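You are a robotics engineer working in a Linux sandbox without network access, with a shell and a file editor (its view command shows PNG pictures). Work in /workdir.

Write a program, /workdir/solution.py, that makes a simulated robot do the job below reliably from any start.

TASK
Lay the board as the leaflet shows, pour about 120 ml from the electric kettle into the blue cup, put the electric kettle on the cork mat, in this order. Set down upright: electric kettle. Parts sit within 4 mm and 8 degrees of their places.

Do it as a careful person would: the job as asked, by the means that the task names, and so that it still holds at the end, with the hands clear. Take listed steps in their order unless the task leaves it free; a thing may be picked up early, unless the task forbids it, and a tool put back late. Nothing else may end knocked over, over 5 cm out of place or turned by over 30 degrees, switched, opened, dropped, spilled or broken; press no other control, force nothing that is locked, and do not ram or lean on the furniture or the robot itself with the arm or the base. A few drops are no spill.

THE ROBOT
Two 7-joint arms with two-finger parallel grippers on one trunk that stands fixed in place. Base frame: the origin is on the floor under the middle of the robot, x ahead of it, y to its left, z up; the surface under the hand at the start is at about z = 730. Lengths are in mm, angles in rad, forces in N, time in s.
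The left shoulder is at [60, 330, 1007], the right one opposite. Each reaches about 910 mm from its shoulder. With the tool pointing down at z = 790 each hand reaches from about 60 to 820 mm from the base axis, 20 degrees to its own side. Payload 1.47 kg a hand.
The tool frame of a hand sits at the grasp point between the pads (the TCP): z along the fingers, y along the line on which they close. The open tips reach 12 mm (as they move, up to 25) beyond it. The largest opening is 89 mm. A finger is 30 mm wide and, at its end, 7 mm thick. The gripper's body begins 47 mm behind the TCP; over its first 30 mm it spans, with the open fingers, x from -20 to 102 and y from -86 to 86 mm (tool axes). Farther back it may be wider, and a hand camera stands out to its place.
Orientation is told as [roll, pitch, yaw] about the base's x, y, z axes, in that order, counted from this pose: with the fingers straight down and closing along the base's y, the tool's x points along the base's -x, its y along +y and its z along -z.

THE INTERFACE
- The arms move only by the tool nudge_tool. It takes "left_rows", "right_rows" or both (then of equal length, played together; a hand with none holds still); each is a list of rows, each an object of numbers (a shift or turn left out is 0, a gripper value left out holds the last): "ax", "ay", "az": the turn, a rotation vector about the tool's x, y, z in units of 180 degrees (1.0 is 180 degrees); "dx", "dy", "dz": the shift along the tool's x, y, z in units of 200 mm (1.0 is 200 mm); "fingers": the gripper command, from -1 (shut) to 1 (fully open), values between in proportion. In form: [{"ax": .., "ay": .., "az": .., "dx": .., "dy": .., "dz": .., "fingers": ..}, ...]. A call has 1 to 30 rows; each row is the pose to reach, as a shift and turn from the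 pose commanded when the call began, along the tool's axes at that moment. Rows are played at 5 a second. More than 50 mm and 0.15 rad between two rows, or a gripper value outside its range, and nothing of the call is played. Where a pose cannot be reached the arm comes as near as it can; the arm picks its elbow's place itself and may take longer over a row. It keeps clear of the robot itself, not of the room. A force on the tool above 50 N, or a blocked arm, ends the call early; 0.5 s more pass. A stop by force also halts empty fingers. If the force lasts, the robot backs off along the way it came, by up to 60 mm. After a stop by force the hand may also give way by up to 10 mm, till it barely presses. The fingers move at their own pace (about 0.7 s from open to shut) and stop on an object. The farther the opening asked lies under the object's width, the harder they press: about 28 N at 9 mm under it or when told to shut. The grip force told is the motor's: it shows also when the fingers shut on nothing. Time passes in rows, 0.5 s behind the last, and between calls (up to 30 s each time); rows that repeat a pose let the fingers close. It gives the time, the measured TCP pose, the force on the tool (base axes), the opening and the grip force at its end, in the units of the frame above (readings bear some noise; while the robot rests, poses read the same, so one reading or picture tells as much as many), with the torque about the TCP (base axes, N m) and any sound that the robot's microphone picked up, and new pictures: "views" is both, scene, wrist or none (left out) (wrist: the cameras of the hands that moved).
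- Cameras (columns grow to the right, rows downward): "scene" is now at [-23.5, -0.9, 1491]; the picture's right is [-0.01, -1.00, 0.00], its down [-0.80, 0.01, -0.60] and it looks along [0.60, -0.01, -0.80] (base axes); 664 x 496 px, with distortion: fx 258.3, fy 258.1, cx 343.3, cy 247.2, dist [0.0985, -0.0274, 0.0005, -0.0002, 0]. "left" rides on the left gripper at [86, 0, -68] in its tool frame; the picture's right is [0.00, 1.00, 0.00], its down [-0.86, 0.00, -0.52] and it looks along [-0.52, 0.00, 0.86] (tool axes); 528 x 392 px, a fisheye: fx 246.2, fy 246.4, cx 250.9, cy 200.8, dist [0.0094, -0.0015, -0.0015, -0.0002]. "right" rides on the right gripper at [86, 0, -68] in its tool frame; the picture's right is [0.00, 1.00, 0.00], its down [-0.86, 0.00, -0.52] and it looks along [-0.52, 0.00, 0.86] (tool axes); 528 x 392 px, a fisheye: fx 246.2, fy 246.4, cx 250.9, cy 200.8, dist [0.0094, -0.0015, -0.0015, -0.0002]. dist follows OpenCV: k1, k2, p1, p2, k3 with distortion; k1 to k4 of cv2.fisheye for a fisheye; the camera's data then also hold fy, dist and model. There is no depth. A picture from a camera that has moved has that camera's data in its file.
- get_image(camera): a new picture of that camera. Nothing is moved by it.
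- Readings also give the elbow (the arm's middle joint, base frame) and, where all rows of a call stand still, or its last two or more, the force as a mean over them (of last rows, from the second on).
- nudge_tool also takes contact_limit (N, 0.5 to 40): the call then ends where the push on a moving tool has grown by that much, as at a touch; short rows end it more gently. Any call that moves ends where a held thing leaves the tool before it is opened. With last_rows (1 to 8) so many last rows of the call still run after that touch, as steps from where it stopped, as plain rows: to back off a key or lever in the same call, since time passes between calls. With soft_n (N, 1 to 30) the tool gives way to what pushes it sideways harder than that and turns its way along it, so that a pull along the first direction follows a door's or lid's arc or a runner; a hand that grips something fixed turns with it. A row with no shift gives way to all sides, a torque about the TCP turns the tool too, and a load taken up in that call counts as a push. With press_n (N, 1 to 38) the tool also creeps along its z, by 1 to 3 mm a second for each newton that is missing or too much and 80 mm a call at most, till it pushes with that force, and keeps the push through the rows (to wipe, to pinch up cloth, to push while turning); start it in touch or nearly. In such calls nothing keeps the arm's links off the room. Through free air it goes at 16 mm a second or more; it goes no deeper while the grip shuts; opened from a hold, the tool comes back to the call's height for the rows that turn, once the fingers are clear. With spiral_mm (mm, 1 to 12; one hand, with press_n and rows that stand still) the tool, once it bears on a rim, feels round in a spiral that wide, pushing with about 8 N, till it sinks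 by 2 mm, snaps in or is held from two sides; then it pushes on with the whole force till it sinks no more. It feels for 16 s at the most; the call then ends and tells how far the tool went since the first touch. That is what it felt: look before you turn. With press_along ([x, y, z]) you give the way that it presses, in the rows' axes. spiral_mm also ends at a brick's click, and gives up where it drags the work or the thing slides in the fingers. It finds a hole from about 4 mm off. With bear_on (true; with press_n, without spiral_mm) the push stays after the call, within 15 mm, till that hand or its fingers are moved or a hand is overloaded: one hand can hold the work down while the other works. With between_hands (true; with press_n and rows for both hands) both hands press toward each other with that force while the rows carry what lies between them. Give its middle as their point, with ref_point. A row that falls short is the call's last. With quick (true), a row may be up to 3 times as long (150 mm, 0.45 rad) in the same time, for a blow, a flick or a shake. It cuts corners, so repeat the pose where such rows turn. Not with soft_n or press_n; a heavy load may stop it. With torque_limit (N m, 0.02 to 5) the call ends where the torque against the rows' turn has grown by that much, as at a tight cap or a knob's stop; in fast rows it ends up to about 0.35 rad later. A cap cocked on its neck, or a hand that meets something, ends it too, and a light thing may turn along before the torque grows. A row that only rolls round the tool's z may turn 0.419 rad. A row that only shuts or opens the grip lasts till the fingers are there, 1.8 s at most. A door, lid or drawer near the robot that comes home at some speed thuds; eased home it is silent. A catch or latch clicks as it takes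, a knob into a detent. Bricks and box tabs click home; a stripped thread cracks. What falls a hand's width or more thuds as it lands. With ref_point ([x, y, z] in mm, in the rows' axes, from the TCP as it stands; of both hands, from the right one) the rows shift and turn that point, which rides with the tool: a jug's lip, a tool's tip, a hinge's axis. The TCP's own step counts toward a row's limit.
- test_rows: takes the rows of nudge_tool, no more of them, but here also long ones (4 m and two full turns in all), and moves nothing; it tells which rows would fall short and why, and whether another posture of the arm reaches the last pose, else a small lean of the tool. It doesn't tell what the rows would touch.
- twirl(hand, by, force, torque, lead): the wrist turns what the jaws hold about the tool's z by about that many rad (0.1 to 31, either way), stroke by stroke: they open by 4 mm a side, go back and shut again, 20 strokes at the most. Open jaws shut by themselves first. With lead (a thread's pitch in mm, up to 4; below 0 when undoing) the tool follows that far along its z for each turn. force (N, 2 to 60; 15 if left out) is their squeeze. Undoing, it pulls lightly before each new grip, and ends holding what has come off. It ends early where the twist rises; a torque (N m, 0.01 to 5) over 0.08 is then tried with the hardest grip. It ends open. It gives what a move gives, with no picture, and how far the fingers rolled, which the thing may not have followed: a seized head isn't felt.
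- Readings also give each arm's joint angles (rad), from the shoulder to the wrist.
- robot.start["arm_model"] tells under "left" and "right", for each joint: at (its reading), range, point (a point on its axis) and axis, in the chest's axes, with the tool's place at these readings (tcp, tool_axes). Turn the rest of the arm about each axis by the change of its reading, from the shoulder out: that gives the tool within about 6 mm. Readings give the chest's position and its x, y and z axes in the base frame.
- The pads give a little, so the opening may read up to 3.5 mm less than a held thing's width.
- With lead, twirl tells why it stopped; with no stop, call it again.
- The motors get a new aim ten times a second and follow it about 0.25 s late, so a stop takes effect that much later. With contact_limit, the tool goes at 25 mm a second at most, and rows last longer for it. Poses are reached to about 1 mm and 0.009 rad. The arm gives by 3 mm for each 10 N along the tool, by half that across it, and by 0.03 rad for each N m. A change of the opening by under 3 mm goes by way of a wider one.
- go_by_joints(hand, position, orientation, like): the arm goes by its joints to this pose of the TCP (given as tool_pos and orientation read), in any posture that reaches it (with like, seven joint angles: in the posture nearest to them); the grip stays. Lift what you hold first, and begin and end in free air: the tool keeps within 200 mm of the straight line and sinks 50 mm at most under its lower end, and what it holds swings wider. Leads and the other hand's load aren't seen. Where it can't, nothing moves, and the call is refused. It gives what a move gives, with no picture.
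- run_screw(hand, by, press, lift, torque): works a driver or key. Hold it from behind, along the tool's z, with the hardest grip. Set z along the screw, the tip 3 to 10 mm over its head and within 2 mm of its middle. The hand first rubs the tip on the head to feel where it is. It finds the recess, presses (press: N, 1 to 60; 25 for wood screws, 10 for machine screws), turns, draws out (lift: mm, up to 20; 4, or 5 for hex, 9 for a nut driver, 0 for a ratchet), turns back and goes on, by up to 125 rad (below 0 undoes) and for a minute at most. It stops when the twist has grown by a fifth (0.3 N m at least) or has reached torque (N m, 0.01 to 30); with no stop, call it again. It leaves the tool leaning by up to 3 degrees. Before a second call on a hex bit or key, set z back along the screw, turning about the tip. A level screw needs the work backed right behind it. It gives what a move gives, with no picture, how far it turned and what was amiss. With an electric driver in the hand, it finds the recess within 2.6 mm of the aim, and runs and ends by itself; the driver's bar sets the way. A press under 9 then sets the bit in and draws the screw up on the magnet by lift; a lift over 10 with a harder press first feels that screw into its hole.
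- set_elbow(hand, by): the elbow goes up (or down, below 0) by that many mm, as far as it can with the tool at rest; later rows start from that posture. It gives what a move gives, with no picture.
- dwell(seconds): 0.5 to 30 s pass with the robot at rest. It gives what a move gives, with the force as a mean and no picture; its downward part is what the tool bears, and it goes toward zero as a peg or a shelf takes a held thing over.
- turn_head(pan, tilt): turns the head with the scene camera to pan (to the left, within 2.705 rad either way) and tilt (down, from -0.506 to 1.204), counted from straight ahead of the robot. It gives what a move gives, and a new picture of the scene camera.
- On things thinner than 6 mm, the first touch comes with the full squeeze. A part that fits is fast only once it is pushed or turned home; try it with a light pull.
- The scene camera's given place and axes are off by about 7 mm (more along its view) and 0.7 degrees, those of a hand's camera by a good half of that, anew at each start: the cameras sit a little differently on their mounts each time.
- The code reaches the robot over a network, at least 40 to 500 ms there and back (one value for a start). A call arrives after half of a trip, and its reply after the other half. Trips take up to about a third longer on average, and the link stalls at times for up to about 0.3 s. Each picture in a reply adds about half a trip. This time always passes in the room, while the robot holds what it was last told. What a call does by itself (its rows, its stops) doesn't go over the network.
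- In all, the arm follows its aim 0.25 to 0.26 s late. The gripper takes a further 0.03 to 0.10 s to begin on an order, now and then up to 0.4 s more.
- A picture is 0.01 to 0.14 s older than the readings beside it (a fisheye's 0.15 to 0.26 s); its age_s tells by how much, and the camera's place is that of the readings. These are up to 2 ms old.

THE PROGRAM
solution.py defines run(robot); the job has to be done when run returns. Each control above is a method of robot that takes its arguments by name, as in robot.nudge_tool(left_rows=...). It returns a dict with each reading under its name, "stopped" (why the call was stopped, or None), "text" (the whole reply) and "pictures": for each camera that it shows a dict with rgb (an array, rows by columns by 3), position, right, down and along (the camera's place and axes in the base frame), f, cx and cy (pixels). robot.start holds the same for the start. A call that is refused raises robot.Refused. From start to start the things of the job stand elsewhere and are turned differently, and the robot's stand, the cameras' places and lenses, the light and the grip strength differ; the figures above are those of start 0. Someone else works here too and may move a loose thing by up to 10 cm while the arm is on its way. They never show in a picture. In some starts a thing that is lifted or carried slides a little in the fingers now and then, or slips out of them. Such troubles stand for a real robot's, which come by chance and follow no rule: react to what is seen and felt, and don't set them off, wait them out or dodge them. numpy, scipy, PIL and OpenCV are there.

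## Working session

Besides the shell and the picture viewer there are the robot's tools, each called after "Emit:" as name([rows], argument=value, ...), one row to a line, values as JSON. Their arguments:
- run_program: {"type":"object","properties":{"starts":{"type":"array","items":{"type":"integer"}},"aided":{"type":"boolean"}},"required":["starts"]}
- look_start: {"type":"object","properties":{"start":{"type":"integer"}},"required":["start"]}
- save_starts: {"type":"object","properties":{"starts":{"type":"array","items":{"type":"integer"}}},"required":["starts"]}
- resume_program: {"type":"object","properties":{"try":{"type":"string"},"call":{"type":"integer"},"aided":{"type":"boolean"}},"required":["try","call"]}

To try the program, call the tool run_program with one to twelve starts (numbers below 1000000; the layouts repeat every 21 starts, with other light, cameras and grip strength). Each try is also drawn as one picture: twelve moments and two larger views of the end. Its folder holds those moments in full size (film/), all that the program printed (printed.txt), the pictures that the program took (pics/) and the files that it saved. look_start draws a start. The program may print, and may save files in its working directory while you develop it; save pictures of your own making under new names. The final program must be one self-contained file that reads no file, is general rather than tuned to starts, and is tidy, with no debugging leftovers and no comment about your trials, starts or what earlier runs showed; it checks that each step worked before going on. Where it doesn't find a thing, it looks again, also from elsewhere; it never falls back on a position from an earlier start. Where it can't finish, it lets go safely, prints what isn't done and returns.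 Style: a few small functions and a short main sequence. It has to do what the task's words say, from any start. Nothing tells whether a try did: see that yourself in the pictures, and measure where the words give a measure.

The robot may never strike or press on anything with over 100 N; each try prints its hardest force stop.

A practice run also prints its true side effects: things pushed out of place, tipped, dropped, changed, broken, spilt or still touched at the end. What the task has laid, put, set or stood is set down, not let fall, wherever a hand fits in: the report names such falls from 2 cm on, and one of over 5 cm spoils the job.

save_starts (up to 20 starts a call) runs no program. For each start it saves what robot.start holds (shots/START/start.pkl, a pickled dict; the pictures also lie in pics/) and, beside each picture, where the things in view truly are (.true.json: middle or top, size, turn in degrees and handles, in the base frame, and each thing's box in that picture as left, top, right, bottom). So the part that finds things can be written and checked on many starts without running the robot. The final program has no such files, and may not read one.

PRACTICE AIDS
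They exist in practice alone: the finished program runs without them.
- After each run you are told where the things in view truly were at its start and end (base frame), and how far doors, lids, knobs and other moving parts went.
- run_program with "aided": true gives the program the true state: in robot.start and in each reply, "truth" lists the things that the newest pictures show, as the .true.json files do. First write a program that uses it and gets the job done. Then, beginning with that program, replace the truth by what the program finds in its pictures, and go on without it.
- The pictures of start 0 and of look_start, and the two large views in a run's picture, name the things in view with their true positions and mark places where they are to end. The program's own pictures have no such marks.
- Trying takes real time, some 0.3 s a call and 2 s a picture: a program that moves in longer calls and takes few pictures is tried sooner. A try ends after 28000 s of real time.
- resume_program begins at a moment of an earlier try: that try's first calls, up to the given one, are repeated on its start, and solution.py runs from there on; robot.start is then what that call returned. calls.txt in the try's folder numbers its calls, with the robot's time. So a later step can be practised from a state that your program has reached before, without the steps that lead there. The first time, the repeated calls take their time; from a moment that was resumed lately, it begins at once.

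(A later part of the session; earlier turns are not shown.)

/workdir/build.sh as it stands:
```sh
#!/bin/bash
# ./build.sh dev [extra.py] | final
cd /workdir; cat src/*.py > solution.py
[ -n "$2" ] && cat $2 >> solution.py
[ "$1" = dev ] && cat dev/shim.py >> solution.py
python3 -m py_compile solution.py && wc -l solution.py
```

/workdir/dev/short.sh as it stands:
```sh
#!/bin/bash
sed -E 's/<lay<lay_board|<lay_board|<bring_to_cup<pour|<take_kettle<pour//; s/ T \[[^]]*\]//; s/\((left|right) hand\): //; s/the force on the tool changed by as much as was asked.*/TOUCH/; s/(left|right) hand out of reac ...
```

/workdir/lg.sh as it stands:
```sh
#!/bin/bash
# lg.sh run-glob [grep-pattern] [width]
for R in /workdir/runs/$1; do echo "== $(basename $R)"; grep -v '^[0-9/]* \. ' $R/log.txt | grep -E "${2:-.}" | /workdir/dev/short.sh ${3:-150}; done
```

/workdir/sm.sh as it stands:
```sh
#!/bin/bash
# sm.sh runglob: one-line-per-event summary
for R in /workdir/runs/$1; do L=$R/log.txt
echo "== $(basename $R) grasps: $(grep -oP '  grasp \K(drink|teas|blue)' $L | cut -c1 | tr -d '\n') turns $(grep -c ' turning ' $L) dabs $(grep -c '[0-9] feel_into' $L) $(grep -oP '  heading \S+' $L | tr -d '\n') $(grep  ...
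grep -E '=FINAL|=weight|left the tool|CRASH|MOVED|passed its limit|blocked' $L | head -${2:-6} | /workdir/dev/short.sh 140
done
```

```bash
cd /workdir && cat src/70_kettle* src/80_pour* src/90_main* dev/shim.py
```

```text
# ---------------------------------------------------------------- taking the kettle

SAG, SWAY = 11, (0.4, 0.1, 0.4, 0.3, 0.3, 0.5)
HANDLE_GRASPS = [Grasp(KETTLE, pose([146, 0, 108]) @ spin(Z, -90) @ spin(Y, 90 - pitch) @ DOWN, 30, 50, pitch / 10, 15)
                 for pitch in (10, 17)]
TOP_GRASPS = [Grasp(KETTLE, pose([115, 0, 192]) @ pose(turn=np.radians(lean)) @ spin(Z, flip) @ DOWN, 42, 68, norm(lean) / 15, 15)
              for lean in box((-28, -14, 0, 14, 28), (-45, -35, -20, 0, 20), (0,)) for flip in (0, 180)]
TOP_GRASPS = [grasp for grasp in TOP_GRASPS if apply(grasp.hold, box((-20, 102), (-16, 16), (-47,)))[:, 2].min() > 210]


def pouring(table, relief, heading, tilt):
    """The kettle with its spout over the cup and its handle toward heading, as low as there is room for."""
    tilts = np.arange(tilt, max(tilt, 88) + 1, 3)
    spout = pose(place(table.at[CUP]) + Z * 97) @ spin(Z, heading) @ pose(X * 8)
    kettles = spout @ spin(Y, -tilts) @ pose(-SPOUT)
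    lack = np.interp(tilts, (40, 72), (45, 12)) - table.headroom(relief, kettles, KETTLE.points)
    return lifted(kettles[0], max(0, *lack))


def pour_plans(table, hold, lead=(), postures=1):
    """Ways to pour, the best first: the handle's heading, the tool's path and the posture at its start."""
    relief, headings, paths, heights = table.relief([KETTLE], 15), np.arange(-100, 11, 10), [], []
    over_mat = pose(place(table.at[MAT]) + Z * 80) @ spin(Z, -45) @ hold
    for heading in headings:
        kettles = np.array([pouring(table, relief, heading, tilt) for tilt in (0, 45, 77, 88)])
        tools = kettles @ hold
        heights.append(apply(kettles[2], SPOUT)[2])
        paths.append([*lead, *sweep([table.right.tool, *lead][-1], tools[0], count=5),
                      *tools[[1, 2, 3, 1]], *sweep(tools[0], over_mat, count=4)])
    costs, starts = table.right.rate(paths, postures)
    log('  headings', costs, np.int32(heights) - 839)
    order = np.argsort(costs + np.divide(heights, 4) + abs(headings + 55) / 15)
    return [(headings[i], paths[i], starts[i]) for i in order]


def handle_costs(table, kettles):
    """For poses of the kettle: how awkward each handle grasp is, and the tool's way in and up."""
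    tools = [kettle @ grasp.hold for kettle, grasp in product(kettles, HANDLE_GRASPS)]
    leads = np.array([[tool @ pose(-Z * 100), tool, lifted(tool, 120)] for tool in tools])
    room = table.headroom(table.relief([KETTLE], 15), leads, hand_points(60)).min(axis=1)
    costs = table.right.rate(leads)[0] + 100 * (room < 0)
    return costs.reshape(len(kettles), -1) + [grasp.dislike for grasp in HANDLE_GRASPS], leads


def stroke(table, degrees):
    """The poses of the kettle while it is turned where it stands."""
    return table.at[KETTLE] @ about(-X * 30, spin(Z, np.linspace(0, degrees, 19)))


def turn_needed(table):
    """By how many degrees to turn the kettle so that the right hand gets at its handle from the robot's side."""
    kettle, relief = table.at[KETTLE], table.relief([KETTLE], 10)
    heading = bearing(kettle[:3, 0]) - bearing(place(kettle) - table.right.linkage.points[0])
    turns = np.array([turn for turn in range(-350, 351, 10) if -133 < wrapped(heading + turn) < -25])
    strokes = np.array([stroke(table, turn) for turn in turns])
    crowding = ramp(table.headroom(relief, strokes, KETTLE.points), -1, -5).mean(axis=1)
    effort = 9 * (turns != 0) + abs(turns - 30) / 40 + abs(wrapped(heading + turns) + 88) / 10
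    costs = handle_costs(table, strokes[:, -1])[0].min(axis=1)
    best = np.argmin(costs + effort + 60 * crowding)
    log('  needed', turns[best], round(wrapped(heading)), round(wrapped(heading + turns[best])), costs[[best]], crowding[[best]])
    return turns[best]


def turning(table, needed):
    """A grasp on top of the handle, its posture and the tool's path for as much of a turn as it can make."""
    options = list(product(TOP_GRASPS, needed * np.array([1, 0.7, 0.45, 0.25])))
    paths = np.array([stroke(table, degrees) @ grasp.hold for grasp, degrees in options])
    costs, postures = table.right.rate(np.hstack([paths[:, :1] @ pose(-Z * 60), paths[:, ::6]]), 8)
    costs += [grasp.dislike + abs(needed - degrees) / 10 for grasp, degrees in options]
    costs[table.headroom(table.relief([KETTLE], 10), paths[:, ::2], hand_points(70)).min(axis=1) < 0] += 100
    best = np.argmin(costs)
    log('  turning', needed, options[best][1], costs[[best]], options[best][0].hold[:3, 2])
    return options[best][0], postures[best], paths[best]


def sagged(hold, degrees=SAG):
    """The hold once the kettle's weight has pried the fingers apart a little."""
    return about(place(hold), spin(Y, degrees)) @ hold


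def check_hold(arm, picture):
    """See how the kettle now hangs in the fingers. False if it cannot be made out there."""
    fits = []
    for slide, sag in product((0, 35), (0, 8, -8, 20, 35)):
        hold = lifted(sagged(arm.grasp.hold, sag), slide)
        frame, quality = refine(KETTLE, arm.tool @ inv(hold), [picture], (16, 10, 6, 3), SWAY, hold)
        fits.append((frame, quality - 0.08 * bool(fits)))
        if quality > 0.62:
            break
    frame, quality = max(fits, key=lambda fit: fit[1])
    log('  hold kettle q %.2f' % quality, _err(KETTLE, frame), len(fits))
    if quality > 0.4:
        arm.grasp = replace(arm.grasp, hold=inv(frame) @ arm.tool)
    return quality > 0.4


def take_kettle(table):
    """Lift the kettle by its handle, after turning it where it stands if need be."""
    arm = table.right
    for _ in range(8):
        pictures = table.find(KETTLE)
        needed = turn_needed(table)
        if needed:
            grasp, posture, path = turning(table, needed)
            if seize(table, arm, grasp, posture, pictures):
                arm.follow(arm.smooth(path, 6, 0.06), contact_limit=20)
                table.at[KETTLE] = arm.load
                arm.let_go()
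            continue
        costs, leads = handle_costs(table, [table.at[KETTLE]])
        grasp, lead = HANDLE_GRASPS[costs.argmin()], leads[costs.argmin()]
        if seize(table, arm, grasp, pour_plans(table, grasp.hold, lead, 14)[0][2], pictures):
            arm.move(lifted(arm.tool, 80), 5)
            arm.grasp = replace(grasp, hold=sagged(grasp.hold))
            return
    raise Trouble("cannot get hold of the kettle")


# ---------------------------------------------------------------- pouring

WANTED = 120


def water_in(cup, picture):
    """Millilitres in the cup, from where the grey water ends on the far side of its blue wall."""
    heights = np.arange(5, 68, 0.25)
    radii = np.interp(heights, *np.transpose(CUP_BODY)[::-1]) - 3
    away = bearing(place(cup) - place(picture.camera)) + np.arange(-36, 37, 2)
    wall = place(cup) + apply(spin(Z, away), np.c_[radii, 0 * radii, heights])
    red = np.median(sample(picture.rgb[..., 0], picture.pixels(wall)), axis=0) + 4
    drop = (red[:-12] - red[12:]) * (heights[6:-6] > 17)
    level = drop.argmax() + 6
    if red[level - 12] < 1.3 * red[level:level + 13].min() or heights[level] < 18:
        return 0
    return np.pi * (radii[:level] ** 2).sum() * 0.25 / 1000


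def watch(table, yaws, *sights):
    """The left hand's poses for looking at spots from distances, all from one side. It takes the first."""
    paths = [[view(spot, distance, yaw, 52) for spot, distance in sights] for yaw in yaws]
    costs, postures = table.left.rate(paths)
    costs[table.headroom(table.relief([KETTLE], 30), paths, hand_points(OPEN)).min(axis=1) < 20] += 100
    best = np.argmin(costs + 2 * np.arange(len(paths)))
    log('  watch', costs, best)
    table.left.travel(paths[best][0], postures[best])
    return paths[best]


def bring_to_cup(table):
    """Hold the kettle over the cup; the heading of its handle and the left hand's pose for a close view."""
    arm = table.right
    for _ in range(3):
        plans = pour_plans(table, sagged(arm.grasp.hold, -SAG))
        heading = next((heading for heading, path, _ in plans if arm.reaches(path)), plans[0][0])
        log('  heading', heading)
        goal = pouring(table, table.relief([KETTLE], 15), heading, SAG)
        spot = place(table.at[CUP]) + apply(spin(Z, heading), [25, 0, 135])
        _, close = watch(table, heading + np.array([-50, -65, -35, 45, 30]), (spot + Z * 40, 380), (spot, 250))
        if table.track(BOARD, [table.left.look()]) and carry(table, arm, goal, 15, 0.05):
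            if table.track(BOARD, [arm.unloaded(table.left.look())]):
                return heading, close
    raise Trouble("the kettle cannot be brought to the cup")


def fill_cup(table, relief, heading, close):
    """Tilt the kettle about its spout, ever more slowly, until the cup holds enough."""
    arm, readings = table.right, [0, 0]
    for _ in range(90):
        picture = table.left.look()
        table.at[CUP], quality = refine(CUP, seat_of(table, CUP), [picture], (8, 4, 2), LEVEL)
        if quality < 0.3 or not arm.holding:
            return None
        readings.append(water_in(table.at[CUP], picture))
        water, before = readings[-1], readings[-2]
        log('  water %.1f tilt %.1f' % (water, tilt_of(arm.load[:3, 2])), apply(arm.load, SPOUT) - place(table.at[CUP]))
        if np.mean(readings[-3:]) > WANTED - 2 or water > WANTED + 15:
            return water
        check_hold(arm, picture)
        tilt = tilt_of(arm.load[:3, 2])
        if tilt > 55 and not near(table.left.tool, close, 20, 5):
            table.left.move(close)
        step = np.clip(62 - tilt, 1.5, 8) if water == 0 else np.clip((7 - water + before) / 10, -0.6, 0.6)
        kettle = arm.load @ about(SPOUT, spin(Y, -step))
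        shift = apply(pouring(table, relief, heading, tilt + step), SPOUT) - apply(kettle, SPOUT)
        if tilt > 100 or not arm.move(pose(shift) @ kettle @ arm.grasp.hold, 5, 0.025, contact_limit=6):
            return None
    return None


def pour(table):
    table.left.travel(table.left.aside)
    take_kettle(table)
    arm = table.right
    for extra_room in (0, 20, 40):
        heading, close = bring_to_cup(table)
        relief, far = table.relief([KETTLE], 15) + extra_room, table.left.tool
        water = fill_cup(table, relief, heading, close)
        arm.move(lifted(arm.load, 20) @ about(SPOUT, spin(Y, 10)) @ arm.grasp.hold, 20, 0.07)
        log('=water', [round(water_in(refine(CUP, table.at[CUP], [p := table.left.look()], (4, 2), LEVEL)[0], p)) for _ in range(3)])
        table.left.move(far)
        tilts = np.linspace(tilt_of(arm.load[:3, 2]), 0, 6)
        arm.follow(arm.smooth([pouring(table, relief + 15, heading, tilt) @ arm.grasp.hold for tilt in tilts], 12, 0.05))
        arm.grasp = replace(arm.grasp, hold=sagged(arm.grasp.hold, 5))
        if water:
            return
    raise Trouble("the cup did not fill")


# ---------------------------------------------------------------- setting the kettle down

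def standing(table, spot):
    """The upright pose at a spot in which the right hand can set the kettle down and leave it."""
    arm, relief = table.right, table.relief(without=[KETTLE, MAT], margin=15)
    for goal in pose(spot) @ spin(Z, [-45, -30, -60, -15, -75, 0, -90]):
        tool = goal @ arm.grasp.hold
        path = [*sweep(arm.tool, lifted(tool, 100)), tool, tool @ pose(-Z * 75)]
        if table.headroom(relief, path[-2:], hand_points(60)).min() > 0 and arm.reaches(path):
            return goal
    raise Trouble("the arm cannot reach to set the kettle down")


def lower_kettle(arm, goal):
    """Lower the kettle onto its goal, the wrist kept up. True once the hand no longer bears its weight."""
    tool = lifted(goal, 30) @ arm.grasp.hold
    if arm.move(tool @ spin(Y, min(0, tilt_of(tool[:3, 2]) - 97)), 5, 0.03, contact_limit=6):
        arm.move(lifted(arm.tool, -70), 2, contact_limit=6)
    for _ in range(12):
        if arm.read("force")[2] > -2:
            return True
        if not arm.move(lifted(arm.tool, -1.5)):
            break
    return False


def covers_mat(table):
    """Look from above whether the mat lies under the kettle rather than beside it."""
    spot = place(table.at[KETTLE])
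    pictures = table.circle(table.right, spot, (-60, 0), 15, 480)
    table.at[KETTLE], _ = search(KETTLE, pictures, spot, 100)
    for picture in pictures:
        picture.hide(table.at[KETTLE], KETTLE.solids)
    frame, quality = search(MAT, pictures, spot, 130)
    if quality > 0.5 and near(frame, table.at[MAT], 150, 181):
        table.at[MAT] = frame
    return near(table.at[MAT], table.at[KETTLE], 35, 181)


def put_on_mat(table):
    """Stand the kettle on the mat, the left camera watching both."""
    arm = table.right
    for attempt in range(7):
        if not arm.holding:
            take_kettle(table)
        goal = standing(table, place(table.at[MAT]) + Z * 8)
        carry(table, arm, lifted(goal, 70), 15, 0.05)
        watch(table, np.roll((-110, -95, -125, -80), attempt), (place(goal) + Z * 120, 400))
        picture = table.left.look()
        table.left.travel(table.left.aside)
        seen = check_hold(arm, picture) or attempt > 3
        if table.track(MAT, [arm.unloaded(picture)]) and seen and near(arm.load, lifted(goal, 70), 50, 10):
            goal[:2, 3] = place(table.at[MAT])[:2]
            if lower_kettle(arm, goal):
                table.at[KETTLE] = goal
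                arm.let_go()
                if covers_mat(table):
                    return
    raise Trouble("the kettle does not stand on the mat")


# ---------------------------------------------------------------- the job

def look_over(table):
    """See that the board is still as it was laid and that the kettle still stands on the mat."""
    table.survey(KETTLE)
    lay(table, first_misplaced(table, leniency=1.8))
    if not near(table.at[KETTLE], table.at[MAT], 60, 181):
        raise Trouble("the kettle is not on the mat")


def put_back(table, arm):
    """Set down what the hand holds where it was taken from."""
    thing = arm.grasp.thing
    carry(table, arm, lifted(table.at[thing], 45), 15, 0.05)
    arm.move(lifted(arm.tool, -300), 3, contact_limit=10 if thing is KETTLE else 3)
    arm.let_go()


STEPS = {"lay the board": lay_board, "pour the water": pour,
         "put the kettle on the mat": put_on_mat, "check the result": look_over}


def run(robot):
    table, to_do = Table(robot), list(STEPS)
    try:
        while to_do:
            STEPS[to_do[0]](table)
            to_do.pop(0)
    except (Trouble, robot.Refused) as trouble:
        print(f"Stopped, as {trouble}. Not done: {', '.join(to_do)}.")
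    for arm in (table.left, table.right):
        if arm.holding:
            put_back(table, arm)
        arm.travel(arm.aside)


# ======== dev shim
import pickle as _pk, traceback as _tb, inspect as _in, time as _tm
_LOG=open('log.txt','w'); _META=[]; _TRUTH={}; _CLK=[0,0]
def log(*a):
    with np.printoptions(precision=1,suppress=True,linewidth=220): print('%d/%.0f'%(_CLK[1],_CLK[0]),*a,file=_LOG,flush=True)
_N={BOARD:'serving board',TRAY:'crockery board',MAT:'cork mat',STICK:'drink stick',SPOON:'long teaspoon',CUP:'blue cup',KETTLE:'electric kettle'}
_M={KETTLE:[36.5,0,101.5],CUP:[15,0,36],STICK:[0,0,52.5],SPOON:[0,0,7.3],BOARD:[0,0,20],MAT:[0,0,4],TRAY:[0,0,18]}
def _err(th,T):
    t=_TRUTH.get(_N[th])
    if not t: return 'at',place(T),round(bearing(T[:3,0]))
    y=wrapped(bearing(T[:3,0])-t['yaw'])
    if th in (STICK,TRAY): y=wrapped(2*y)/2
    return np.r_[apply(T,_M[th])-t['centre'],y*(th is not MAT),np.degrees(np.arccos(min(1,T[2,2])))-t['tilt']]
def _where(): return '<'.join(f.function for f in _in.stack(0)[2:9] if f.function not in ('w','call','follow','<module>','run','_run_code','_run_module_as_main','move'))[:60]
class _Robot:
    def __init__(s,r): s.r=r; s.start=r.start; s.Refused=r.Refused; s.last=r.start; s.table=None
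    def __getattr__(s,n):
        def call(**k):
            _CLK[1]+=1
            try: r=getattr(s.r,n)(**k)
            except s.Refused as e: log('!REFUSED',n,e,_where()); raise
            if 'left_tool_pos' in r: s.last=r; _CLK[0]=r['clock']
            for t in r.get('truth') or []:
                o=_TRUTH.get(t['name']); _TRUTH[t['name']]=t
                if o and t['name'] in ('serving board','crockery board','cork mat','cup','saucer','serving leaflet') and norm(np.subtract(o['centre'],t['centre']))>1.8: log('!MOVED',t['name'],o['centre'],t['centre'],o['yaw'],t['yaw'])
            for c in r.get('pictures') or {}:
                p=dict(r['pictures'][c]); p['rgb']=cv2.imencode('.png',p['rgb'])[1]
                _META.append(dict(cam=c,pic=p,call=_CLK[1],where=_where(),truth=dict(_TRUTH),last={a:b for a,b in s.last.items() if a not in ('pictures','arm_model')}))
            h=k.get('hand') or ('left' if 'left_rows' in k else 'right')
            extra=[l[:150] for l in r['text'].split('\n') if n not in('get_image','turn_head') and not l.strip().startswith(('clock','left_','right_','chest','head','right joints allow','left joints allow','stopped','truth','stops so far','hardest press','every row is in'))]
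            if n in('nudge_tool','go_by_joints'):
                log('.' if not (r['stopped'] or extra) else '!',n[:2],h[0],np.array(r[h+'_tool_pos']),'F',np.array(r[h+'_force']),'T',r[h+'_wrist_torque'],'g',r[h+'_finger_gap'],r[h+'_finger_force'],_where(),(r['stopped'] or '')[11:90],extra or '')
            elif extra: log('!',n,extra)
            return r
        return call
def _wrap(name,after):
    f=globals()[name]
    def w(*a,**k):
        r=f(*a,**k)
        if _in.stack(0)[1].function not in ('search','settle','check_hold','fill_cup','<genexpr>','<listcomp>'): after(r,*a)
        return r
    globals()[name]=w
for _n in ('search','settle','refine'):
    _wrap(_n,lambda r,th,*a,_n=_n: log(' ',_n,th.name,'pic',len(_META)-1,'q %.2f'%r[1],_err(th,r[0]),_where()))
def _final():
    t=_TRUTH.get('serving board')
    if not t: return
    B=pose([*t['centre'][:2],730])@spin(Z,t['yaw'])
    log('=FINAL',*[_err(p,B@s) for p,s in LEAFLET.items()],'kettle',place(_true(KETTLE))-place(_true(MAT)),_TRUTH['electric kettle']['tilt'])
_T=[]
_ti=Table.__init__
def _init(s,r): _ti(s,r); _T.append(s)
Table.__init__=_init
_look=Arm.look
def _look2(s):
    p=_look(s)
    for a in (_T[0].left,_T[0].right):
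        if a.holding and a.grasp.thing is not KETTLE: log('  inhand',a.grasp.thing.name,_err(a.grasp.thing,a.load))
    return p
Arm.look=_look2
_WEIGH=globals().get('_WEIGH',0)
def _weigh():
    if _WEIGH: f=[_T[0].robot.r.dwell(seconds=.5)['right_force'][2] for _ in range(_WEIGH)]; _CLK[1]+=_WEIGH; log('=weight %.1f g +- %.1f'%(-np.mean(f)/.00981,np.std(f)/.00981/_WEIGH**.5))
_btc,_pom=bring_to_cup,put_on_mat
def bring_to_cup(t): r=_btc(t); _weigh(); return r
def put_on_mat(t): _weigh(); return _pom(t)
_run=run
def run(robot):
    t0=_tm.time()
    try: _run(_Robot(robot))
    except Exception: log('!CRASH',_tb.format_exc())
    _final(); log('=real time',round(_tm.time()-t0),'cpu',round(_tm.process_time()))
    _pk.dump(_META,open('meta.pkl','wb'))
def _true(th): t=_TRUTH[_N[th]]; return pose(t['centre'])@spin(Z,t['yaw'])@pose(-np.array(_M[th],float))
```

```bash
cd /workdir && ./build.sh dev
```

```text
1361 solution.py
```

Emit:
run_program(starts=[25,30,22,32,34,35,43,45,46,47,58,54], aided=true)

```text
start 25: the program ran to its end; ended at 536 s after 357 calls; force stops 0; side effects: none; picture: runs/021_start25/film.png
truly, at the start (base frame, mm): serving board middle [393.0, -37.0, 750.0], turned -174.0 degrees; drink stick middle [375.0, 202.0, 790.0], turned -91.0 degrees; long teaspoon middle [424.0, 117.0, 757.0], turned -1.0 degrees; blue cup middle [504.0, 302.0, 774.0], turned 150.0 degrees; electric kettle middle [706.0, -466.0, 831.0], turned -4.0 degrees; cork mat middle [420.0, -324.0, 734.0], turned -52.0 degrees; crockery board middle [425.0, 202.0, 748.0], turned -91.0 degrees
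truly, at the end (base frame, mm): serving board middle [393.0, -37.0, 750.0], turned -174.0 degrees; drink stick middle [434.0, -94.0, 794.0], turned -174.0 degrees; long teaspoon middle [324.0, -44.0, 749.0], turned -83.0 degrees; blue cup middle [409.0, -10.0, 778.0], turned -174.0 degrees; electric kettle middle [444.0, -353.0, 839.0], turned -44.0 degrees; cork mat middle [419.0, -324.0, 734.0], turned -52.0 degrees; kettle switch middle [484.0, -393.0, 937.0], turned to 0.0 degrees (shut 0.0, open 14.0); kettle lid middle [419.0, -329.0, 932.0], turned to -0.0 degrees (shut 0.0, open 82.0)
truly, parts that move: kettle lid turns from 0 (shut) to 82 (open) degrees: -0 at the start, -0 to -0 on the way, -0 at the end; kettle switch turns from 0 (shut) to 14 (open) degrees: -0 at the start, -0 to -0 on the way, 0 at the end

start 30: the program ran to its end; ended at 581 s after 289 calls; force stops 0; side effects: none; picture: runs/021_start30/film.png
truly, at the start (base frame, mm): serving board middle [367.0, -1.0, 750.0], turned -156.0 degrees; drink stick middle [281.0, 301.0, 790.0], turned -92.0 degrees; long teaspoon middle [327.0, 214.0, 757.0], turned -2.0 degrees; blue cup middle [383.0, 408.0, 774.0], turned -157.0 degrees; electric kettle middle [658.0, -372.0, 831.0], turned 29.0 degrees; cork mat middle [370.0, -283.0, 734.0], turned -61.0 degrees; crockery board middle [331.0, 299.0, 748.0], turned -92.0 degrees; cup middle [614.0, -117.0, 767.0], turned -86.0 degrees; saucer middle [613.0, -100.0, 741.0], turned -90.0 degrees; silver sachet middle [587.0, 48.0, 733.0]; serving leaflet middle [741.0, 254.0, 863.0], turned -83.0 degrees; kettle lid middle [628.0, -389.0, 924.0], turned to -0.0 degrees (shut 0.0, open 82.0)
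truly, at the end (base frame, mm): serving board middle [367.0, 0.0, 750.0], turned -156.0 degrees; drink stick middle [424.0, -42.0, 794.0], turned -156.0 degrees; long teaspoon middle [302.0, -28.0, 749.0], turned -66.0 degrees; blue cup middle [373.0, 33.0, 778.0], turned -160.0 degrees; electric kettle middle [398.0, -308.0, 839.0], turned -46.0 degrees; cork mat middle [370.0, -283.0, 734.0], turned -61.0 degrees; kettle switch middle [438.0, -348.0, 937.0], turned to 0.0 degrees (shut 0.0, open 14.0); kettle lid middle [374.0, -283.0, 932.0], turned to -0.0 degrees (shut 0.0, open 82.0)
truly, parts that move: kettle lid turns from 0 (shut) to 82 (open) degrees: -0 at the start, -0 to -0 on the way, -0 at the end; kettle switch turns from 0 (shut) to 14 (open) degrees: -0 at the start, -0 to -0 on the way, 0 at the end

start 22: the program ran to its end; ended at 645 s after 288 calls; force stops 0; side effects: none; picture: runs/021_start22/film.png
truly, at the start (base frame, mm): serving board middle [448.0, 48.0, 750.0], turned -88.0 degrees; drink stick middle [343.0, 316.0, 790.0], turned -90.0 degrees; long teaspoon middle [394.0, 231.0, 757.0], turned 0.0 degrees; blue cup middle [547.0, 304.0, 766.0], turned -91.0 degrees; electric kettle middle [672.0, -479.0, 831.0], turned -119.0 degrees; cork mat middle [379.0, -207.0, 734.0], turned 73.0 degrees; crockery board middle [393.0, 316.0, 748.0], turned -90.0 degrees
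truly, at the end (base frame, mm): serving board middle [448.0, 48.0, 750.0], turned -88.0 degrees; drink stick middle [509.0, 85.0, 794.0], turned -88.0 degrees; long teaspoon middle [451.0, -21.0, 749.0], turned 2.0 degrees; blue cup middle [423.0, 68.0, 778.0], turned -88.0 degrees; electric kettle middle [672.0, -479.0, 831.0], turned -119.0 degrees; cork mat middle [379.0, -207.0, 734.0], turned 73.0 degrees; kettle switch middle [645.0, -529.0, 929.0], turned to -0.0 degrees (shut 0.0, open 14.0); kettle lid middle [689.0, -448.0, 924.0], turned to -0.0 degrees (shut 0.0, open 82.0)
truly, parts that move: kettle switch turns from 0 (shut) to 14 (open) degrees: -0 at the start, -0 to -0 on the way, -0 at the end; kettle lid turns from 0 (shut) to 82 (open) degrees: -0 at the start, -0 to -0 on the way, -0 at the end
Stopped, as cannot get hold of the kettle. Not done: pour the water, put the kettle on the mat, check the result.

start 32: the program ran to its end; ended at 465 s after 283 calls; force stops 0; side effects: none; picture: runs/021_start32/film.png
truly, at the start (base frame, mm): serving board middle [380.0, -33.0, 750.0], turned -101.0 degrees; drink stick middle [356.0, 256.0, 790.0], turned -97.0 degrees; long teaspoon middle [395.0, 165.0, 757.0], turned -7.0 degrees; blue cup middle [492.0, 328.0, 774.0], turned 137.0 degrees; electric kettle middle [628.0, -527.0, 831.0], turned -89.0 degrees; cork mat middle [359.0, -389.0, 734.0], turned 135.0 degrees; crockery board middle [406.0, 249.0, 748.0], turned -97.0 degrees; cup middle [614.0, -167.0, 767.0], turned -86.0 degrees; saucer middle [613.0, -150.0, 741.0], turned -90.0 degrees
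truly, at the end (base frame, mm): serving board middle [380.0, -32.0, 750.0], turned -101.0 degrees; drink stick middle [447.0, -11.0, 794.0], turned -101.0 degrees; long teaspoon middle [368.0, -102.0, 749.0], turned -11.0 degrees; blue cup middle [359.0, -9.0, 778.0], turned -101.0 degrees; electric kettle middle [383.0, -413.0, 839.0], turned -45.0 degrees; cork mat middle [358.0, -389.0, 734.0], turned 135.0 degrees; kettle switch middle [424.0, -453.0, 937.0], turned to 0.0 degrees (shut 0.0, open 14.0); kettle lid middle [359.0, -389.0, 932.0], turned to -0.0 degrees (shut 0.0, open 82.0)
truly, parts that move: kettle lid turns from 0 (shut) to 82 (open) degrees: -0 at the start, -0 to -0 on the way, -0 at the end; kettle switch turns from 0 (shut) to 14 (open) degrees: -0 at the start, -0 to -0 on the way, 0 at the end

start 34: the program ran to its end; ended at 488 s after 256 calls; force stops 0; side effects: none; picture: runs/021_start34/film.png
truly, at the start (base frame, mm): serving board middle [367.0, 74.0, 750.0], turned 146.0 degrees; drink stick middle [330.0, 371.0, 790.0], turned -94.0 degrees; long teaspoon middle [374.0, 283.0, 757.0], turned -4.0 degrees; blue cup middle [484.0, 438.0, 774.0], turned -22.0 degrees; electric kettle middle [746.0, -236.0, 831.0], turned -96.0 degrees; cork mat middle [424.0, -289.0, 734.0], turned -11.0 degrees; cup middle [614.0, -17.0, 767.0], turned -86.0 degrees; saucer middle [613.0, 0.0, 741.0], turned -90.0 degrees; kettle lid middle [750.0, -201.0, 924.0], turned to -0.0 degrees (shut 0.0, open 82.0); crockery board middle [380.0, 368.0, 748.0], turned -94.0 degrees
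truly, at the end (base frame, mm): serving board middle [367.0, 75.0, 750.0], turned 146.0 degrees; drink stick middle [361.0, 4.0, 794.0], turned 146.0 degrees; long teaspoon middle [312.0, 113.0, 749.0], turned -124.0 degrees; blue cup middle [399.0, 83.0, 778.0], turned 146.0 degrees; electric kettle middle [746.0, -236.0, 831.0], turned -96.0 degrees; cork mat middle [424.0, -289.0, 734.0], turned -11.0 degrees; crockery board middle [380.0, 368.0, 748.0], turned -94.0 degrees
truly, parts that move: kettle lid turns from 0 (shut) to 82 (open) degrees: -0 at the start, -0 to -0 on the way, -0 at the end; kettle switch turns from 0 (shut) to 14 (open) degrees: 0 at the start, 0 to 0 on the way, 0 at the end
Stopped, as cannot get hold of the kettle. Not done: pour the water, put the kettle on the mat, check the result.

start 35: the program ran to its end; ended at 572 s after 299 calls; force stops 0; side effects: sachet broken; picture: runs/021_start35/film.png
truly, at the start (base frame, mm): serving board middle [435.0, -82.0, 750.0], turned 69.0 degrees; drink stick middle [405.0, 222.0, 790.0], turned -90.0 degrees; long teaspoon middle [455.0, 137.0, 757.0], turned 0.0 degrees; blue cup middle [534.0, 287.0, 774.0], turned -59.0 degrees; electric kettle middle [796.0, -433.0, 831.0], turned -39.0 degrees; cork mat middle [470.0, -364.0, 734.0], turned -164.0 degrees; crockery board middle [455.0, 222.0, 748.0], turned -90.0 degrees
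truly, at the end (base frame, mm): serving board middle [435.0, -82.0, 750.0], turned 69.0 degrees; drink stick middle [364.0, -92.0, 794.0], turned 69.0 degrees; long teaspoon middle [460.0, -17.0, 749.0], turned 158.0 degrees; blue cup middle [453.0, -109.0, 778.0], turned 69.0 degrees; electric kettle middle [499.0, -394.0, 839.0], turned -45.0 degrees; cork mat middle [470.0, -363.0, 734.0], turned -164.0 degrees; kettle lid middle [475.0, -369.0, 932.0], turned to -0.0 degrees (shut 0.0, open 82.0); kettle switch middle [539.0, -433.0, 937.0], turned to 0.0 degrees (shut 0.0, open 14.0)
truly, parts that move: kettle lid turns from 0 (shut) to 82 (open) degrees: -0 at the start, -0 to -0 on the way, -0 at the end; kettle switch turns from 0 (shut) to 14 (open) degrees: -0 at the start, -0 to -0 on the way, 0 at the end

start 43: the program ran to its end; ended at 468 s after 272 calls; force stops 0; side effects: none; picture: runs/021_start43/film.png
truly, at the start (base frame, mm): serving board middle [448.0, 48.0, 750.0], turned -88.0 degrees; drink stick middle [343.0, 316.0, 790.0], turned -90.0 degrees; long teaspoon middle [394.0, 231.0, 757.0], turned 0.0 degrees; blue cup middle [547.0, 304.0, 766.0], turned -91.0 degrees; electric kettle middle [672.0, -479.0, 831.0], turned -119.0 degrees; cork mat middle [379.0, -207.0, 734.0], turned 73.0 degrees; crockery board middle [393.0, 316.0, 748.0], turned -90.0 degrees
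truly, at the end (base frame, mm): serving board middle [448.0, 48.0, 750.0], turned -88.0 degrees; drink stick middle [509.0, 85.0, 794.0], turned -88.0 degrees; long teaspoon middle [451.0, -21.0, 749.0], turned 2.0 degrees; blue cup middle [422.0, 66.0, 778.0], turned -87.0 degrees; electric kettle middle [408.0, -233.0, 839.0], turned -46.0 degrees; cork mat middle [379.0, -207.0, 734.0], turned 73.0 degrees; kettle switch middle [448.0, -273.0, 937.0], turned to 0.0 degrees (shut 0.0, open 14.0); kettle lid middle [384.0, -207.0, 932.0], turned to -0.0 degrees (shut 0.0, open 82.0)
truly, parts that move: kettle switch turns from 0 (shut) to 14 (open) degrees: -0 at the start, -0 to -0 on the way, 0 at the end; kettle lid turns from 0 (shut) to 82 (open) degrees: -0 at the start, -0 to -0 on the way, -0 at the end

start 45: the program ran to its end; ended at 517 s after 332 calls; force stops 0; side effects: none; picture: runs/021_start45/film.png
truly, at the start (base frame, mm): serving board middle [490.0, 9.0, 750.0], turned 99.0 degrees; drink stick middle [379.0, 293.0, 790.0], turned -77.0 degrees; long teaspoon middle [446.0, 221.0, 757.0], turned 13.0 degrees; blue cup middle [604.0, 304.0, 766.0], turned 57.0 degrees; electric kettle middle [791.0, -350.0, 831.0], turned 105.0 degrees; cork mat middle [452.0, -306.0, 734.0], turned 151.0 degrees; crockery board middle [427.0, 304.0, 748.0], turned -77.0 degrees
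truly, at the end (base frame, mm): serving board middle [490.0, 9.0, 750.0], turned 99.0 degrees; drink stick middle [435.0, -36.0, 794.0], turned 99.0 degrees; long teaspoon middle [478.0, 78.0, 749.0], turned -171.0 degrees; blue cup middle [518.0, -7.0, 778.0], turned 99.0 degrees; electric kettle middle [479.0, -328.0, 839.0], turned -45.0 degrees; cork mat middle [451.0, -306.0, 734.0], turned 151.0 degrees; kettle switch middle [519.0, -368.0, 937.0], turned to 0.0 degrees (shut 0.0, open 14.0); kettle lid middle [454.0, -303.0, 932.0], turned to -0.0 degrees (shut 0.0, open 82.0)
truly, parts that move: kettle switch turns from 0 (shut) to 14 (open) degrees: -0 at the start, -0 to -0 on the way, 0 at the end; kettle lid turns from 0 (shut) to 82 (open) degrees: -0 at the start, -0 to -0 on the way, -0 at the end

start 46: the program ran to its end; ended at 561 s after 313 calls; force stops 0; side effects: none; picture: runs/021_start46/film.png
truly, at the start (base frame, mm): serving board middle [393.0, -37.0, 750.0], turned -174.0 degrees; drink stick middle [375.0, 202.0, 790.0], turned -91.0 degrees; long teaspoon middle [424.0, 117.0, 757.0], turned -1.0 degrees; blue cup middle [504.0, 302.0, 774.0], turned 150.0 degrees; electric kettle middle [706.0, -466.0, 831.0], turned -4.0 degrees; cork mat middle [420.0, -324.0, 734.0], turned -52.0 degrees; crockery board middle [425.0, 202.0, 748.0], turned -91.0 degrees
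truly, at the end (base frame, mm): serving board middle [393.0, -37.0, 750.0], turned -174.0 degrees; drink stick middle [433.0, -95.0, 794.0], turned -174.0 degrees; long teaspoon middle [323.0, -45.0, 749.0], turned -85.0 degrees; blue cup middle [411.0, -10.0, 778.0], turned -175.0 degrees; electric kettle middle [446.0, -351.0, 839.0], turned -44.0 degrees; cork mat middle [419.0, -324.0, 734.0], turned -52.0 degrees; kettle switch middle [487.0, -390.0, 937.0], turned to 0.0 degrees (shut 0.0, open 14.0); kettle lid middle [421.0, -326.0, 932.0], turned to -0.0 degrees (shut 0.0, open 82.0)
truly, parts that move: kettle lid turns from 0 (shut) to 82 (open) degrees: -0 at the start, -0 to -0 on the way, -0 at the end; kettle switch turns from 0 (shut) to 14 (open) degrees: -0 at the start, -0 to -0 on the way, 0 at the end

start 47: the program ran to its end; ended at 451 s after 263 calls; force stops 0; side effects: none; picture: runs/021_start47/film.png
truly, at the start (base frame, mm): serving board middle [399.0, -81.0, 750.0], turned 167.0 degrees; drink stick middle [279.0, 231.0, 790.0], turned -74.0 degrees; long teaspoon middle [351.0, 163.0, 757.0], turned 16.0 degrees; blue cup middle [359.0, 324.0, 774.0], turned 148.0 degrees; electric kettle middle [769.0, -395.0, 831.0], turned -101.0 degrees; cork mat middle [461.0, -377.0, 734.0], turned 22.0 degrees; crockery board middle [327.0, 245.0, 748.0], turned -74.0 degrees; cup middle [614.0, -167.0, 767.0], turned -86.0 degrees; saucer middle [613.0, -150.0, 741.0], turned -90.0 degrees; silver sachet middle [587.0, -2.0, 733.0]
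truly, at the end (base frame, mm): serving board middle [399.0, -81.0, 750.0], turned 167.0 degrees; drink stick middle [419.0, -149.0, 794.0], turned 167.0 degrees; long teaspoon middle [331.0, -65.0, 749.0], turned -103.0 degrees; blue cup middle [423.0, -61.0, 778.0], turned 167.0 degrees; electric kettle middle [491.0, -400.0, 839.0], turned -44.0 degrees; cork mat middle [461.0, -377.0, 734.0], turned 22.0 degrees; kettle lid middle [466.0, -375.0, 932.0], turned to -0.0 degrees (shut 0.0, open 82.0); kettle switch middle [531.0, -440.0, 937.0], turned to 0.0 degrees (shut 0.0, open 14.0)
truly, parts that move: kettle lid turns from 0 (shut) to 82 (open) degrees: -0 at the start, -0 to -0 on the way, -0 at the end; kettle switch turns from 0 (shut) to 14 (open) degrees: 0 at the start, 0 to 0 on the way, 0 at the end

start 58: the program ran to its end; ended at 568 s after 325 calls; force stops 0; side effects: none; picture: runs/021_start58/film.png
truly, at the start (base frame, mm): serving board middle [395.0, 59.0, 750.0], turned -23.0 degrees; drink stick middle [287.0, 322.0, 790.0], turned -94.0 degrees; long teaspoon middle [331.0, 234.0, 757.0], turned -4.0 degrees; blue cup middle [383.0, 413.0, 774.0], turned -33.0 degrees; electric kettle middle [761.0, -254.0, 831.0], turned 76.0 degrees; cork mat middle [478.0, -235.0, 734.0], turned 91.0 degrees; crockery board middle [336.0, 319.0, 748.0], turned -94.0 degrees
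truly, at the end (base frame, mm): serving board middle [394.0, 59.0, 750.0], turned -23.0 degrees; drink stick middle [386.0, 130.0, 794.0], turned -23.0 degrees; long teaspoon middle [458.0, 32.0, 749.0], turned 67.0 degrees; blue cup middle [366.0, 42.0, 778.0], turned -22.0 degrees; electric kettle middle [506.0, -259.0, 839.0], turned -47.0 degrees; cork mat middle [478.0, -235.0, 734.0], turned 91.0 degrees; kettle switch middle [545.0, -300.0, 937.0], turned to 0.0 degrees (shut 0.0, open 14.0); kettle lid middle [482.0, -234.0, 932.0], turned to -0.0 degrees (shut 0.0, open 82.0); crockery board middle [336.0, 319.0, 748.0], turned -94.0 degrees
truly, parts that move: kettle switch turns from 0 (shut) to 14 (open) degrees: -0 at the start, -0 to -0 on the way, 0 at the end; kettle lid turns from 0 (shut) to 82 (open) degrees: -0 at the start, -0 to -0 on the way, -0 at the end

start 54: the program ran to its end; ended at 624 s after 321 calls; force stops 0; side effects: none; picture: runs/021_start54/film.png
truly, at the start (base frame, mm): serving board middle [448.0, 51.0, 750.0], turned -176.0 degrees; drink stick middle [319.0, 335.0, 790.0], turned -86.0 degrees; long teaspoon middle [374.0, 253.0, 757.0], turned 4.0 degrees; blue cup middle [421.0, 421.0, 774.0], turned 79.0 degrees; electric kettle middle [697.0, -329.0, 831.0], turned 73.0 degrees; cork mat middle [420.0, -311.0, 734.0], turned -79.0 degrees; crockery board middle [369.0, 338.0, 748.0], turned -86.0 degrees; kettle switch middle [713.0, -275.0, 929.0], turned to -0.0 degrees (shut 0.0, open 14.0)
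truly, at the end (base frame, mm): serving board middle [448.0, 51.0, 750.0], turned -176.0 degrees; drink stick middle [488.0, -8.0, 794.0], turned -176.0 degrees; long teaspoon middle [379.0, 46.0, 749.0], turned -85.0 degrees; blue cup middle [468.0, 78.0, 778.0], turned -176.0 degrees; electric kettle middle [444.0, -337.0, 839.0], turned -45.0 degrees; cork mat middle [420.0, -310.0, 734.0], turned -79.0 degrees; kettle switch middle [485.0, -377.0, 937.0], turned to 0.0 degrees (shut 0.0, open 14.0); kettle lid middle [419.0, -312.0, 932.0], turned to -0.0 degrees (shut 0.0, open 82.0); crockery board middle [369.0, 338.0, 748.0], turned -86.0 degrees
truly, parts that move: kettle switch turns from 0 (shut) to 14 (open) degrees: -0 at the start, -0 to -0 on the way, 0 at the end; kettle lid turns from 0 (shut) to 82 (open) degrees: -0 at the start, -0 to -0 on the way, -0 at the end
```

```bash
cd /workdir && ./sm.sh '021_*' 4
```

```text
== 021_start22 grasps: dtb turns 0 dabs 3   Stopped, as cannot get hold of the kettle. Not done: pour the water, put the kettle on the mat, check the result.
288/645 =FINAL [-0.3 0.1 0.5 0. 0.] [-0.6 -1. 0.3 0. 0.] [-0.7 -0.9 0. 0. 0.] kettle [310.7 -240.1 -0.5] 0
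== 021_start25 grasps: dtb turns 1 dabs 25   heading -40 =water [122, 125, 123] 
357/536 =FINAL [0.3 -1. 0.5 0. 0.] [-0.6 -0.3 0.3 -1. 0.] [1.3 -0. 0. 0. 0.] kettle [-1.3 -3.6 7.5] 0
== 021_start30 grasps: dtb turns 1 dabs 1   heading -50 =water [156, 152, 153] 
289/581 =FINAL [0.2 -0.4 0.5 0. 0.] [1.1 -0.5 0.3 0. -5.] [2.1 -2. 0. 4. 0.] kettle [2.6 1.3 7.5] 0
== 021_start32 grasps: dtb turns 0 dabs 1   heading -50 =water [128, 129, 129] 
283/464 =FINAL [0.5 1.5 0.5 0. 0.] [-1.4 1.3 0.3 0. 0.] [0.3 1.4 0. 0. 0.] kettle [-0.8 1.8 7.5] 0
== 021_start34 grasps: dtb turns 0 dabs 4   Stopped, as cannot get hold of the kettle. Not done: pour the water, put the kettle on the mat, check the result.
256/487 =FINAL [0.3 0. 0.5 0. 0.] [-3. 1.1 0.3 -0. 0.] [-1.4 1.5 0. 0. 0.] kettle [325.8 89.3 -0.5] 0
== 021_start35 grasps: dtb turns 1 dabs 1   heading -50 =water [126, 126, 122] 
59/120 !MOVED serving leaflet [781.0, 208.0, 864.0] [783.0, 206.0, 864.0] -95.0 -95.0
299/572 =FINAL [0.6 -0.5 0.5 0. 0.] [0.1 0.4 0.3 1. 0.] [-1.8 -0.6 0. 0. 0.] kettle [3.2 -5.2 7.5] 0
== 021_start43 grasps: dtb turns 0 dabs 1   heading -50 =water [125, 125, 125] 
272/468 =FINAL [-0.3 0.1 0.5 0. 0.] [-0.6 -1. 0.3 0. 0.] [0.3 1.1 0. -1. 0.] kettle [3.6 0.3 7.5] 0
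== 021_start45 grasps: dtb turns 1 dabs 11   heading -60 =water [129, 127, 127] 
332/517 =FINAL [-0.8 0.7 0.5 0. 0.] [1. 0.1 0.3 -0. 0.] [-0.2 0.2 0. 0. 0.] kettle [2.2 3.8 7.5] 0
== 021_start46 grasps: dtb turns 1 dabs 1   heading -30 =water [129, 131, 130] 
313/561 =FINAL [1.3 -0. 0.5 0. 0.] [0.4 0.7 0.3 1. 0.] [-0.7 -0. 0. 1. 0.] kettle [0.7 -1.6 7.5] 0
== 021_start47 grasps: dtb turns 0 dabs 1   heading -60 =water [127, 127, 128] 
263/450 =FINAL [0.2 -0.3 0.5 0. 0.] [-0.2 -0.3 0.3 -0. 0.] [1.1 -0.1 0. 0. 0.] kettle [3.7 2.4 7.5] 0
== 021_start54 grasps: dtb turns 1 dabs 5   heading -20 =water [125, 126, 120] 
321/624 =FINAL [-0.8 -0.4 0.5 0. 0.] [-0.8 0.1 0.3 -1. -5.] [-1.8 -0.7 0. 0. 0.] kettle [-1.8 -1.2 7.5] 0
== 021_start58 grasps: dtb turns 2 dabs 1   heading -40 =water [129, 129, 130] 
46/79 !MOVED serving board [395.0, 59.0, 750.0] [393.0, 59.0, 750.0] -23.0 -22.0
325/568 =FINAL [0. -0.3 0.5 0. 0.] [0.4 -0.4 0.3 0. 0.] [-0.2 1.8 0. -1. 0.] kettle [3.1 2.7 7.5] 0
```

```bash
cd /workdir && ./lg.sh '021_start22' 'kettle|needed|turning|seize' 170 | head -40;  ./lg.sh '021_start34' 'kettle|needed|turning' 170 | head -30
```

```text
== 021_start22
3/5 search kettle pic 0 q 0.94 [2.6 -2.2 0.5 0.8 0.] survey
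33/68 refine drink stick pic 11 q 0.80 [-0.2 -3.8 7.3 2.2 6.6] seize
35/72 refine drink stick pic 12 q 0.66 [0.6 -4.9 -5.6 -2.2 5.] seize
35/72 settle drink stick pic 12 q 0.70 [-0. 0.2 0.5 0.9 0.] seize
82/160 refine teaspoon pic 21 q 0.79 [-1.4 0.4 -0.5 0.1 3.5] seize
84/163 refine teaspoon pic 22 q 0.82 [-1.6 0.3 -0.4 0.2 2.9] seize
84/163 settle teaspoon pic 22 q 0.83 [-1. 0.3 0.3 0.4 0.] seize
123/247 refine blue cup pic 31 q 0.85 [-0.9 1.2 -0.4 -0.3 1.1] seize
125/251 refine blue cup pic 32 q 0.82 [-0.4 0. 0.5 -0.2 0.5] seize
125/251 settle blue cup pic 32 q 0.80 [-0.5 0.3 0. -0.2 0.] seize
159/322 search kettle pic 40 q 0.69 [-2.5 -6.7 0.5 -0.9 0.] find
159/322 needed 0 -109 -109 [5.2] [0.]
163/337 refine kettle pic 41 q 0.66 [4.9 1.8 0.5 -3.6 0.] seize
165/340 refine kettle pic 42 q 0.20 [0.1 -3.7 0.5 -1.4 0.] seize
176/365 search kettle pic 45 q 0.71 [-2.4 -6.7 0.5 -0.7 0.] find
176/365 needed 0 -109 -109 [5.5] [0.]
180/379 refine kettle pic 46 q 0.67 [5.6 1.5 0.5 -4.1 0.] seize
182/382 refine kettle pic 47 q 0.22 [0.6 -2.7 0.5 -1. 0.] seize
193/407 search kettle pic 50 q 0.72 [-2.4 -7.1 0.5 -0.9 0.] find
193/407 needed 0 -109 -109 [9.3] [0.]
197/421 refine kettle pic 51 q 0.66 [5.1 1.9 0.5 -3.8 0.] seize
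199/424 refine kettle pic 52 q 0.19 [0.3 -3.2 0.5 -0.7 0.] seize
210/449 search kettle pic 55 q 0.71 [-2. -6.9 0.5 -1. 0.] find
210/449 needed 0 -109 -109 [6.3] [0.]
214/464 refine kettle pic 56 q 0.67 [4.9 1.6 0.5 -3.9 0.] seize
216/467 refine kettle pic 57 q 0.20 [0. -2.8 0.5 -1. 0.] seize
227/493 search kettle pic 60 q 0.70 [-2. -6.9 0.5 -0.9 0.] find
227/493 needed 0 -109 -109 [5.5] [0.]
231/508 refine kettle pic 61 q 0.66 [4.9 1.6 0.5 -3.9 0.] seize
233/510 refine kettle pic 62 q 0.21 [1. -3. 0.5 -1.2 0.] seize
244/535 search kettle pic 65 q 0.70 [-2.4 -7.2 0.5 -0.4 0.] find
244/535 needed 0 -108 -108 [11.3] [0.]
248/550 refine kettle pic 66 q 0.68 [3.3 2.4 0.5 -3.2 0.] seize
250/553 refine kettle pic 67 q 0.19 [-0.3 -2.9 0.5 -0.5 0.] seize
261/578 search kettle pic 70 q 0.70 [-1.9 -7. 0.5 -1.3 0.] find
261/578 needed 0 -109 -109 [8.9] [0.]
265/592 refine kettle pic 71 q 0.69 [4.6 2.1 0.5 -3.5 0.] seize
267/595 refine kettle pic 72 q 0.20 [0.5 -3.5 0.5 -1.6 0.] seize
278/620 search kettle pic 75 q 0.71 [-2.4 -6.9 0.5 -1. 0.] find
== 021_start34
3/9 search kettle pic 0 q 0.85 [-29.6 9.4 0.5 0.3 0.] survey
157/284 search kettle pic 40 q 0.54 [-8. -7.1 0.5 1.6 0.] find
157/284 needed 0 -105 -105 [6.7] [0.]
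161/296 refine kettle pic 41 q 0.13 [-0.8 -2.7 0.5 2.9 0.] seize
170/309 search kettle pic 44 q 0.51 [-10.1 -7.9 0.5 1.1 0.] find
170/309 needed 0 -105 -105 [6.5] [0.]
174/322 refine kettle pic 45 q 0.13 [1.1 -2.2 0.5 1. 0.] seize
183/336 search kettle pic 48 q 0.51 [-8.7 -7.2 0.5 1.4 0.] find
183/336 needed 0 -105 -105 [7.2] [0.]
187/352 refine kettle pic 49 q 0.13 [1.6 -3. 0.5 0.5 0.] seize
196/365 search kettle pic 52 q 0.54 [-9.8 -6.7 0.5 1.8 0.] find
196/365 needed 0 -105 -105 [8.2] [0.]
200/378 refine kettle pic 53 q 0.14 [-1.3 -2.1 0.5 2.9 0.] seize
209/391 search kettle pic 56 q 0.53 [-9. -7.5 0.5 1.4 0.] find
209/391 needed 0 -105 -105 [6.1] [0.]
213/402 refine kettle pic 57 q 0.12 [2.6 -2.9 0.5 -0.6 0.] seize
222/416 search kettle pic 60 q 0.50 [-9.7 -6.5 0.5 1.9 0.] find
222/416 needed 0 -104 -104 [7.8] [0.]
226/429 refine kettle pic 61 q 0.13 [-0.3 -2.1 0.5 2.2 0.] seize
235/442 search kettle pic 64 q 0.51 [-9.9 -7.6 0.5 1.5 0.] find
235/442 needed 0 -105 -105 [5.8] [0.]
239/454 refine kettle pic 65 q 0.14 [-0.4 -2.4 0.5 2.5 0.] seize
248/467 search kettle pic 68 q 0.53 [-9.7 -6.9 0.5 1.8 0.] find
248/467 needed 0 -104 -104 [6.7] [0.]
252/480 refine kettle pic 69 q 0.14 [-2.3 -2.2 0.5 3.3 0.] seize
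256/487 =FINAL [0.3 0. 0.5 0. 0.] [-3. 1.1 0.3 -0. 0.] [-1.4 1.5 0. 0. 0.] kettle [325.8 89.3 -0.5] 0
```

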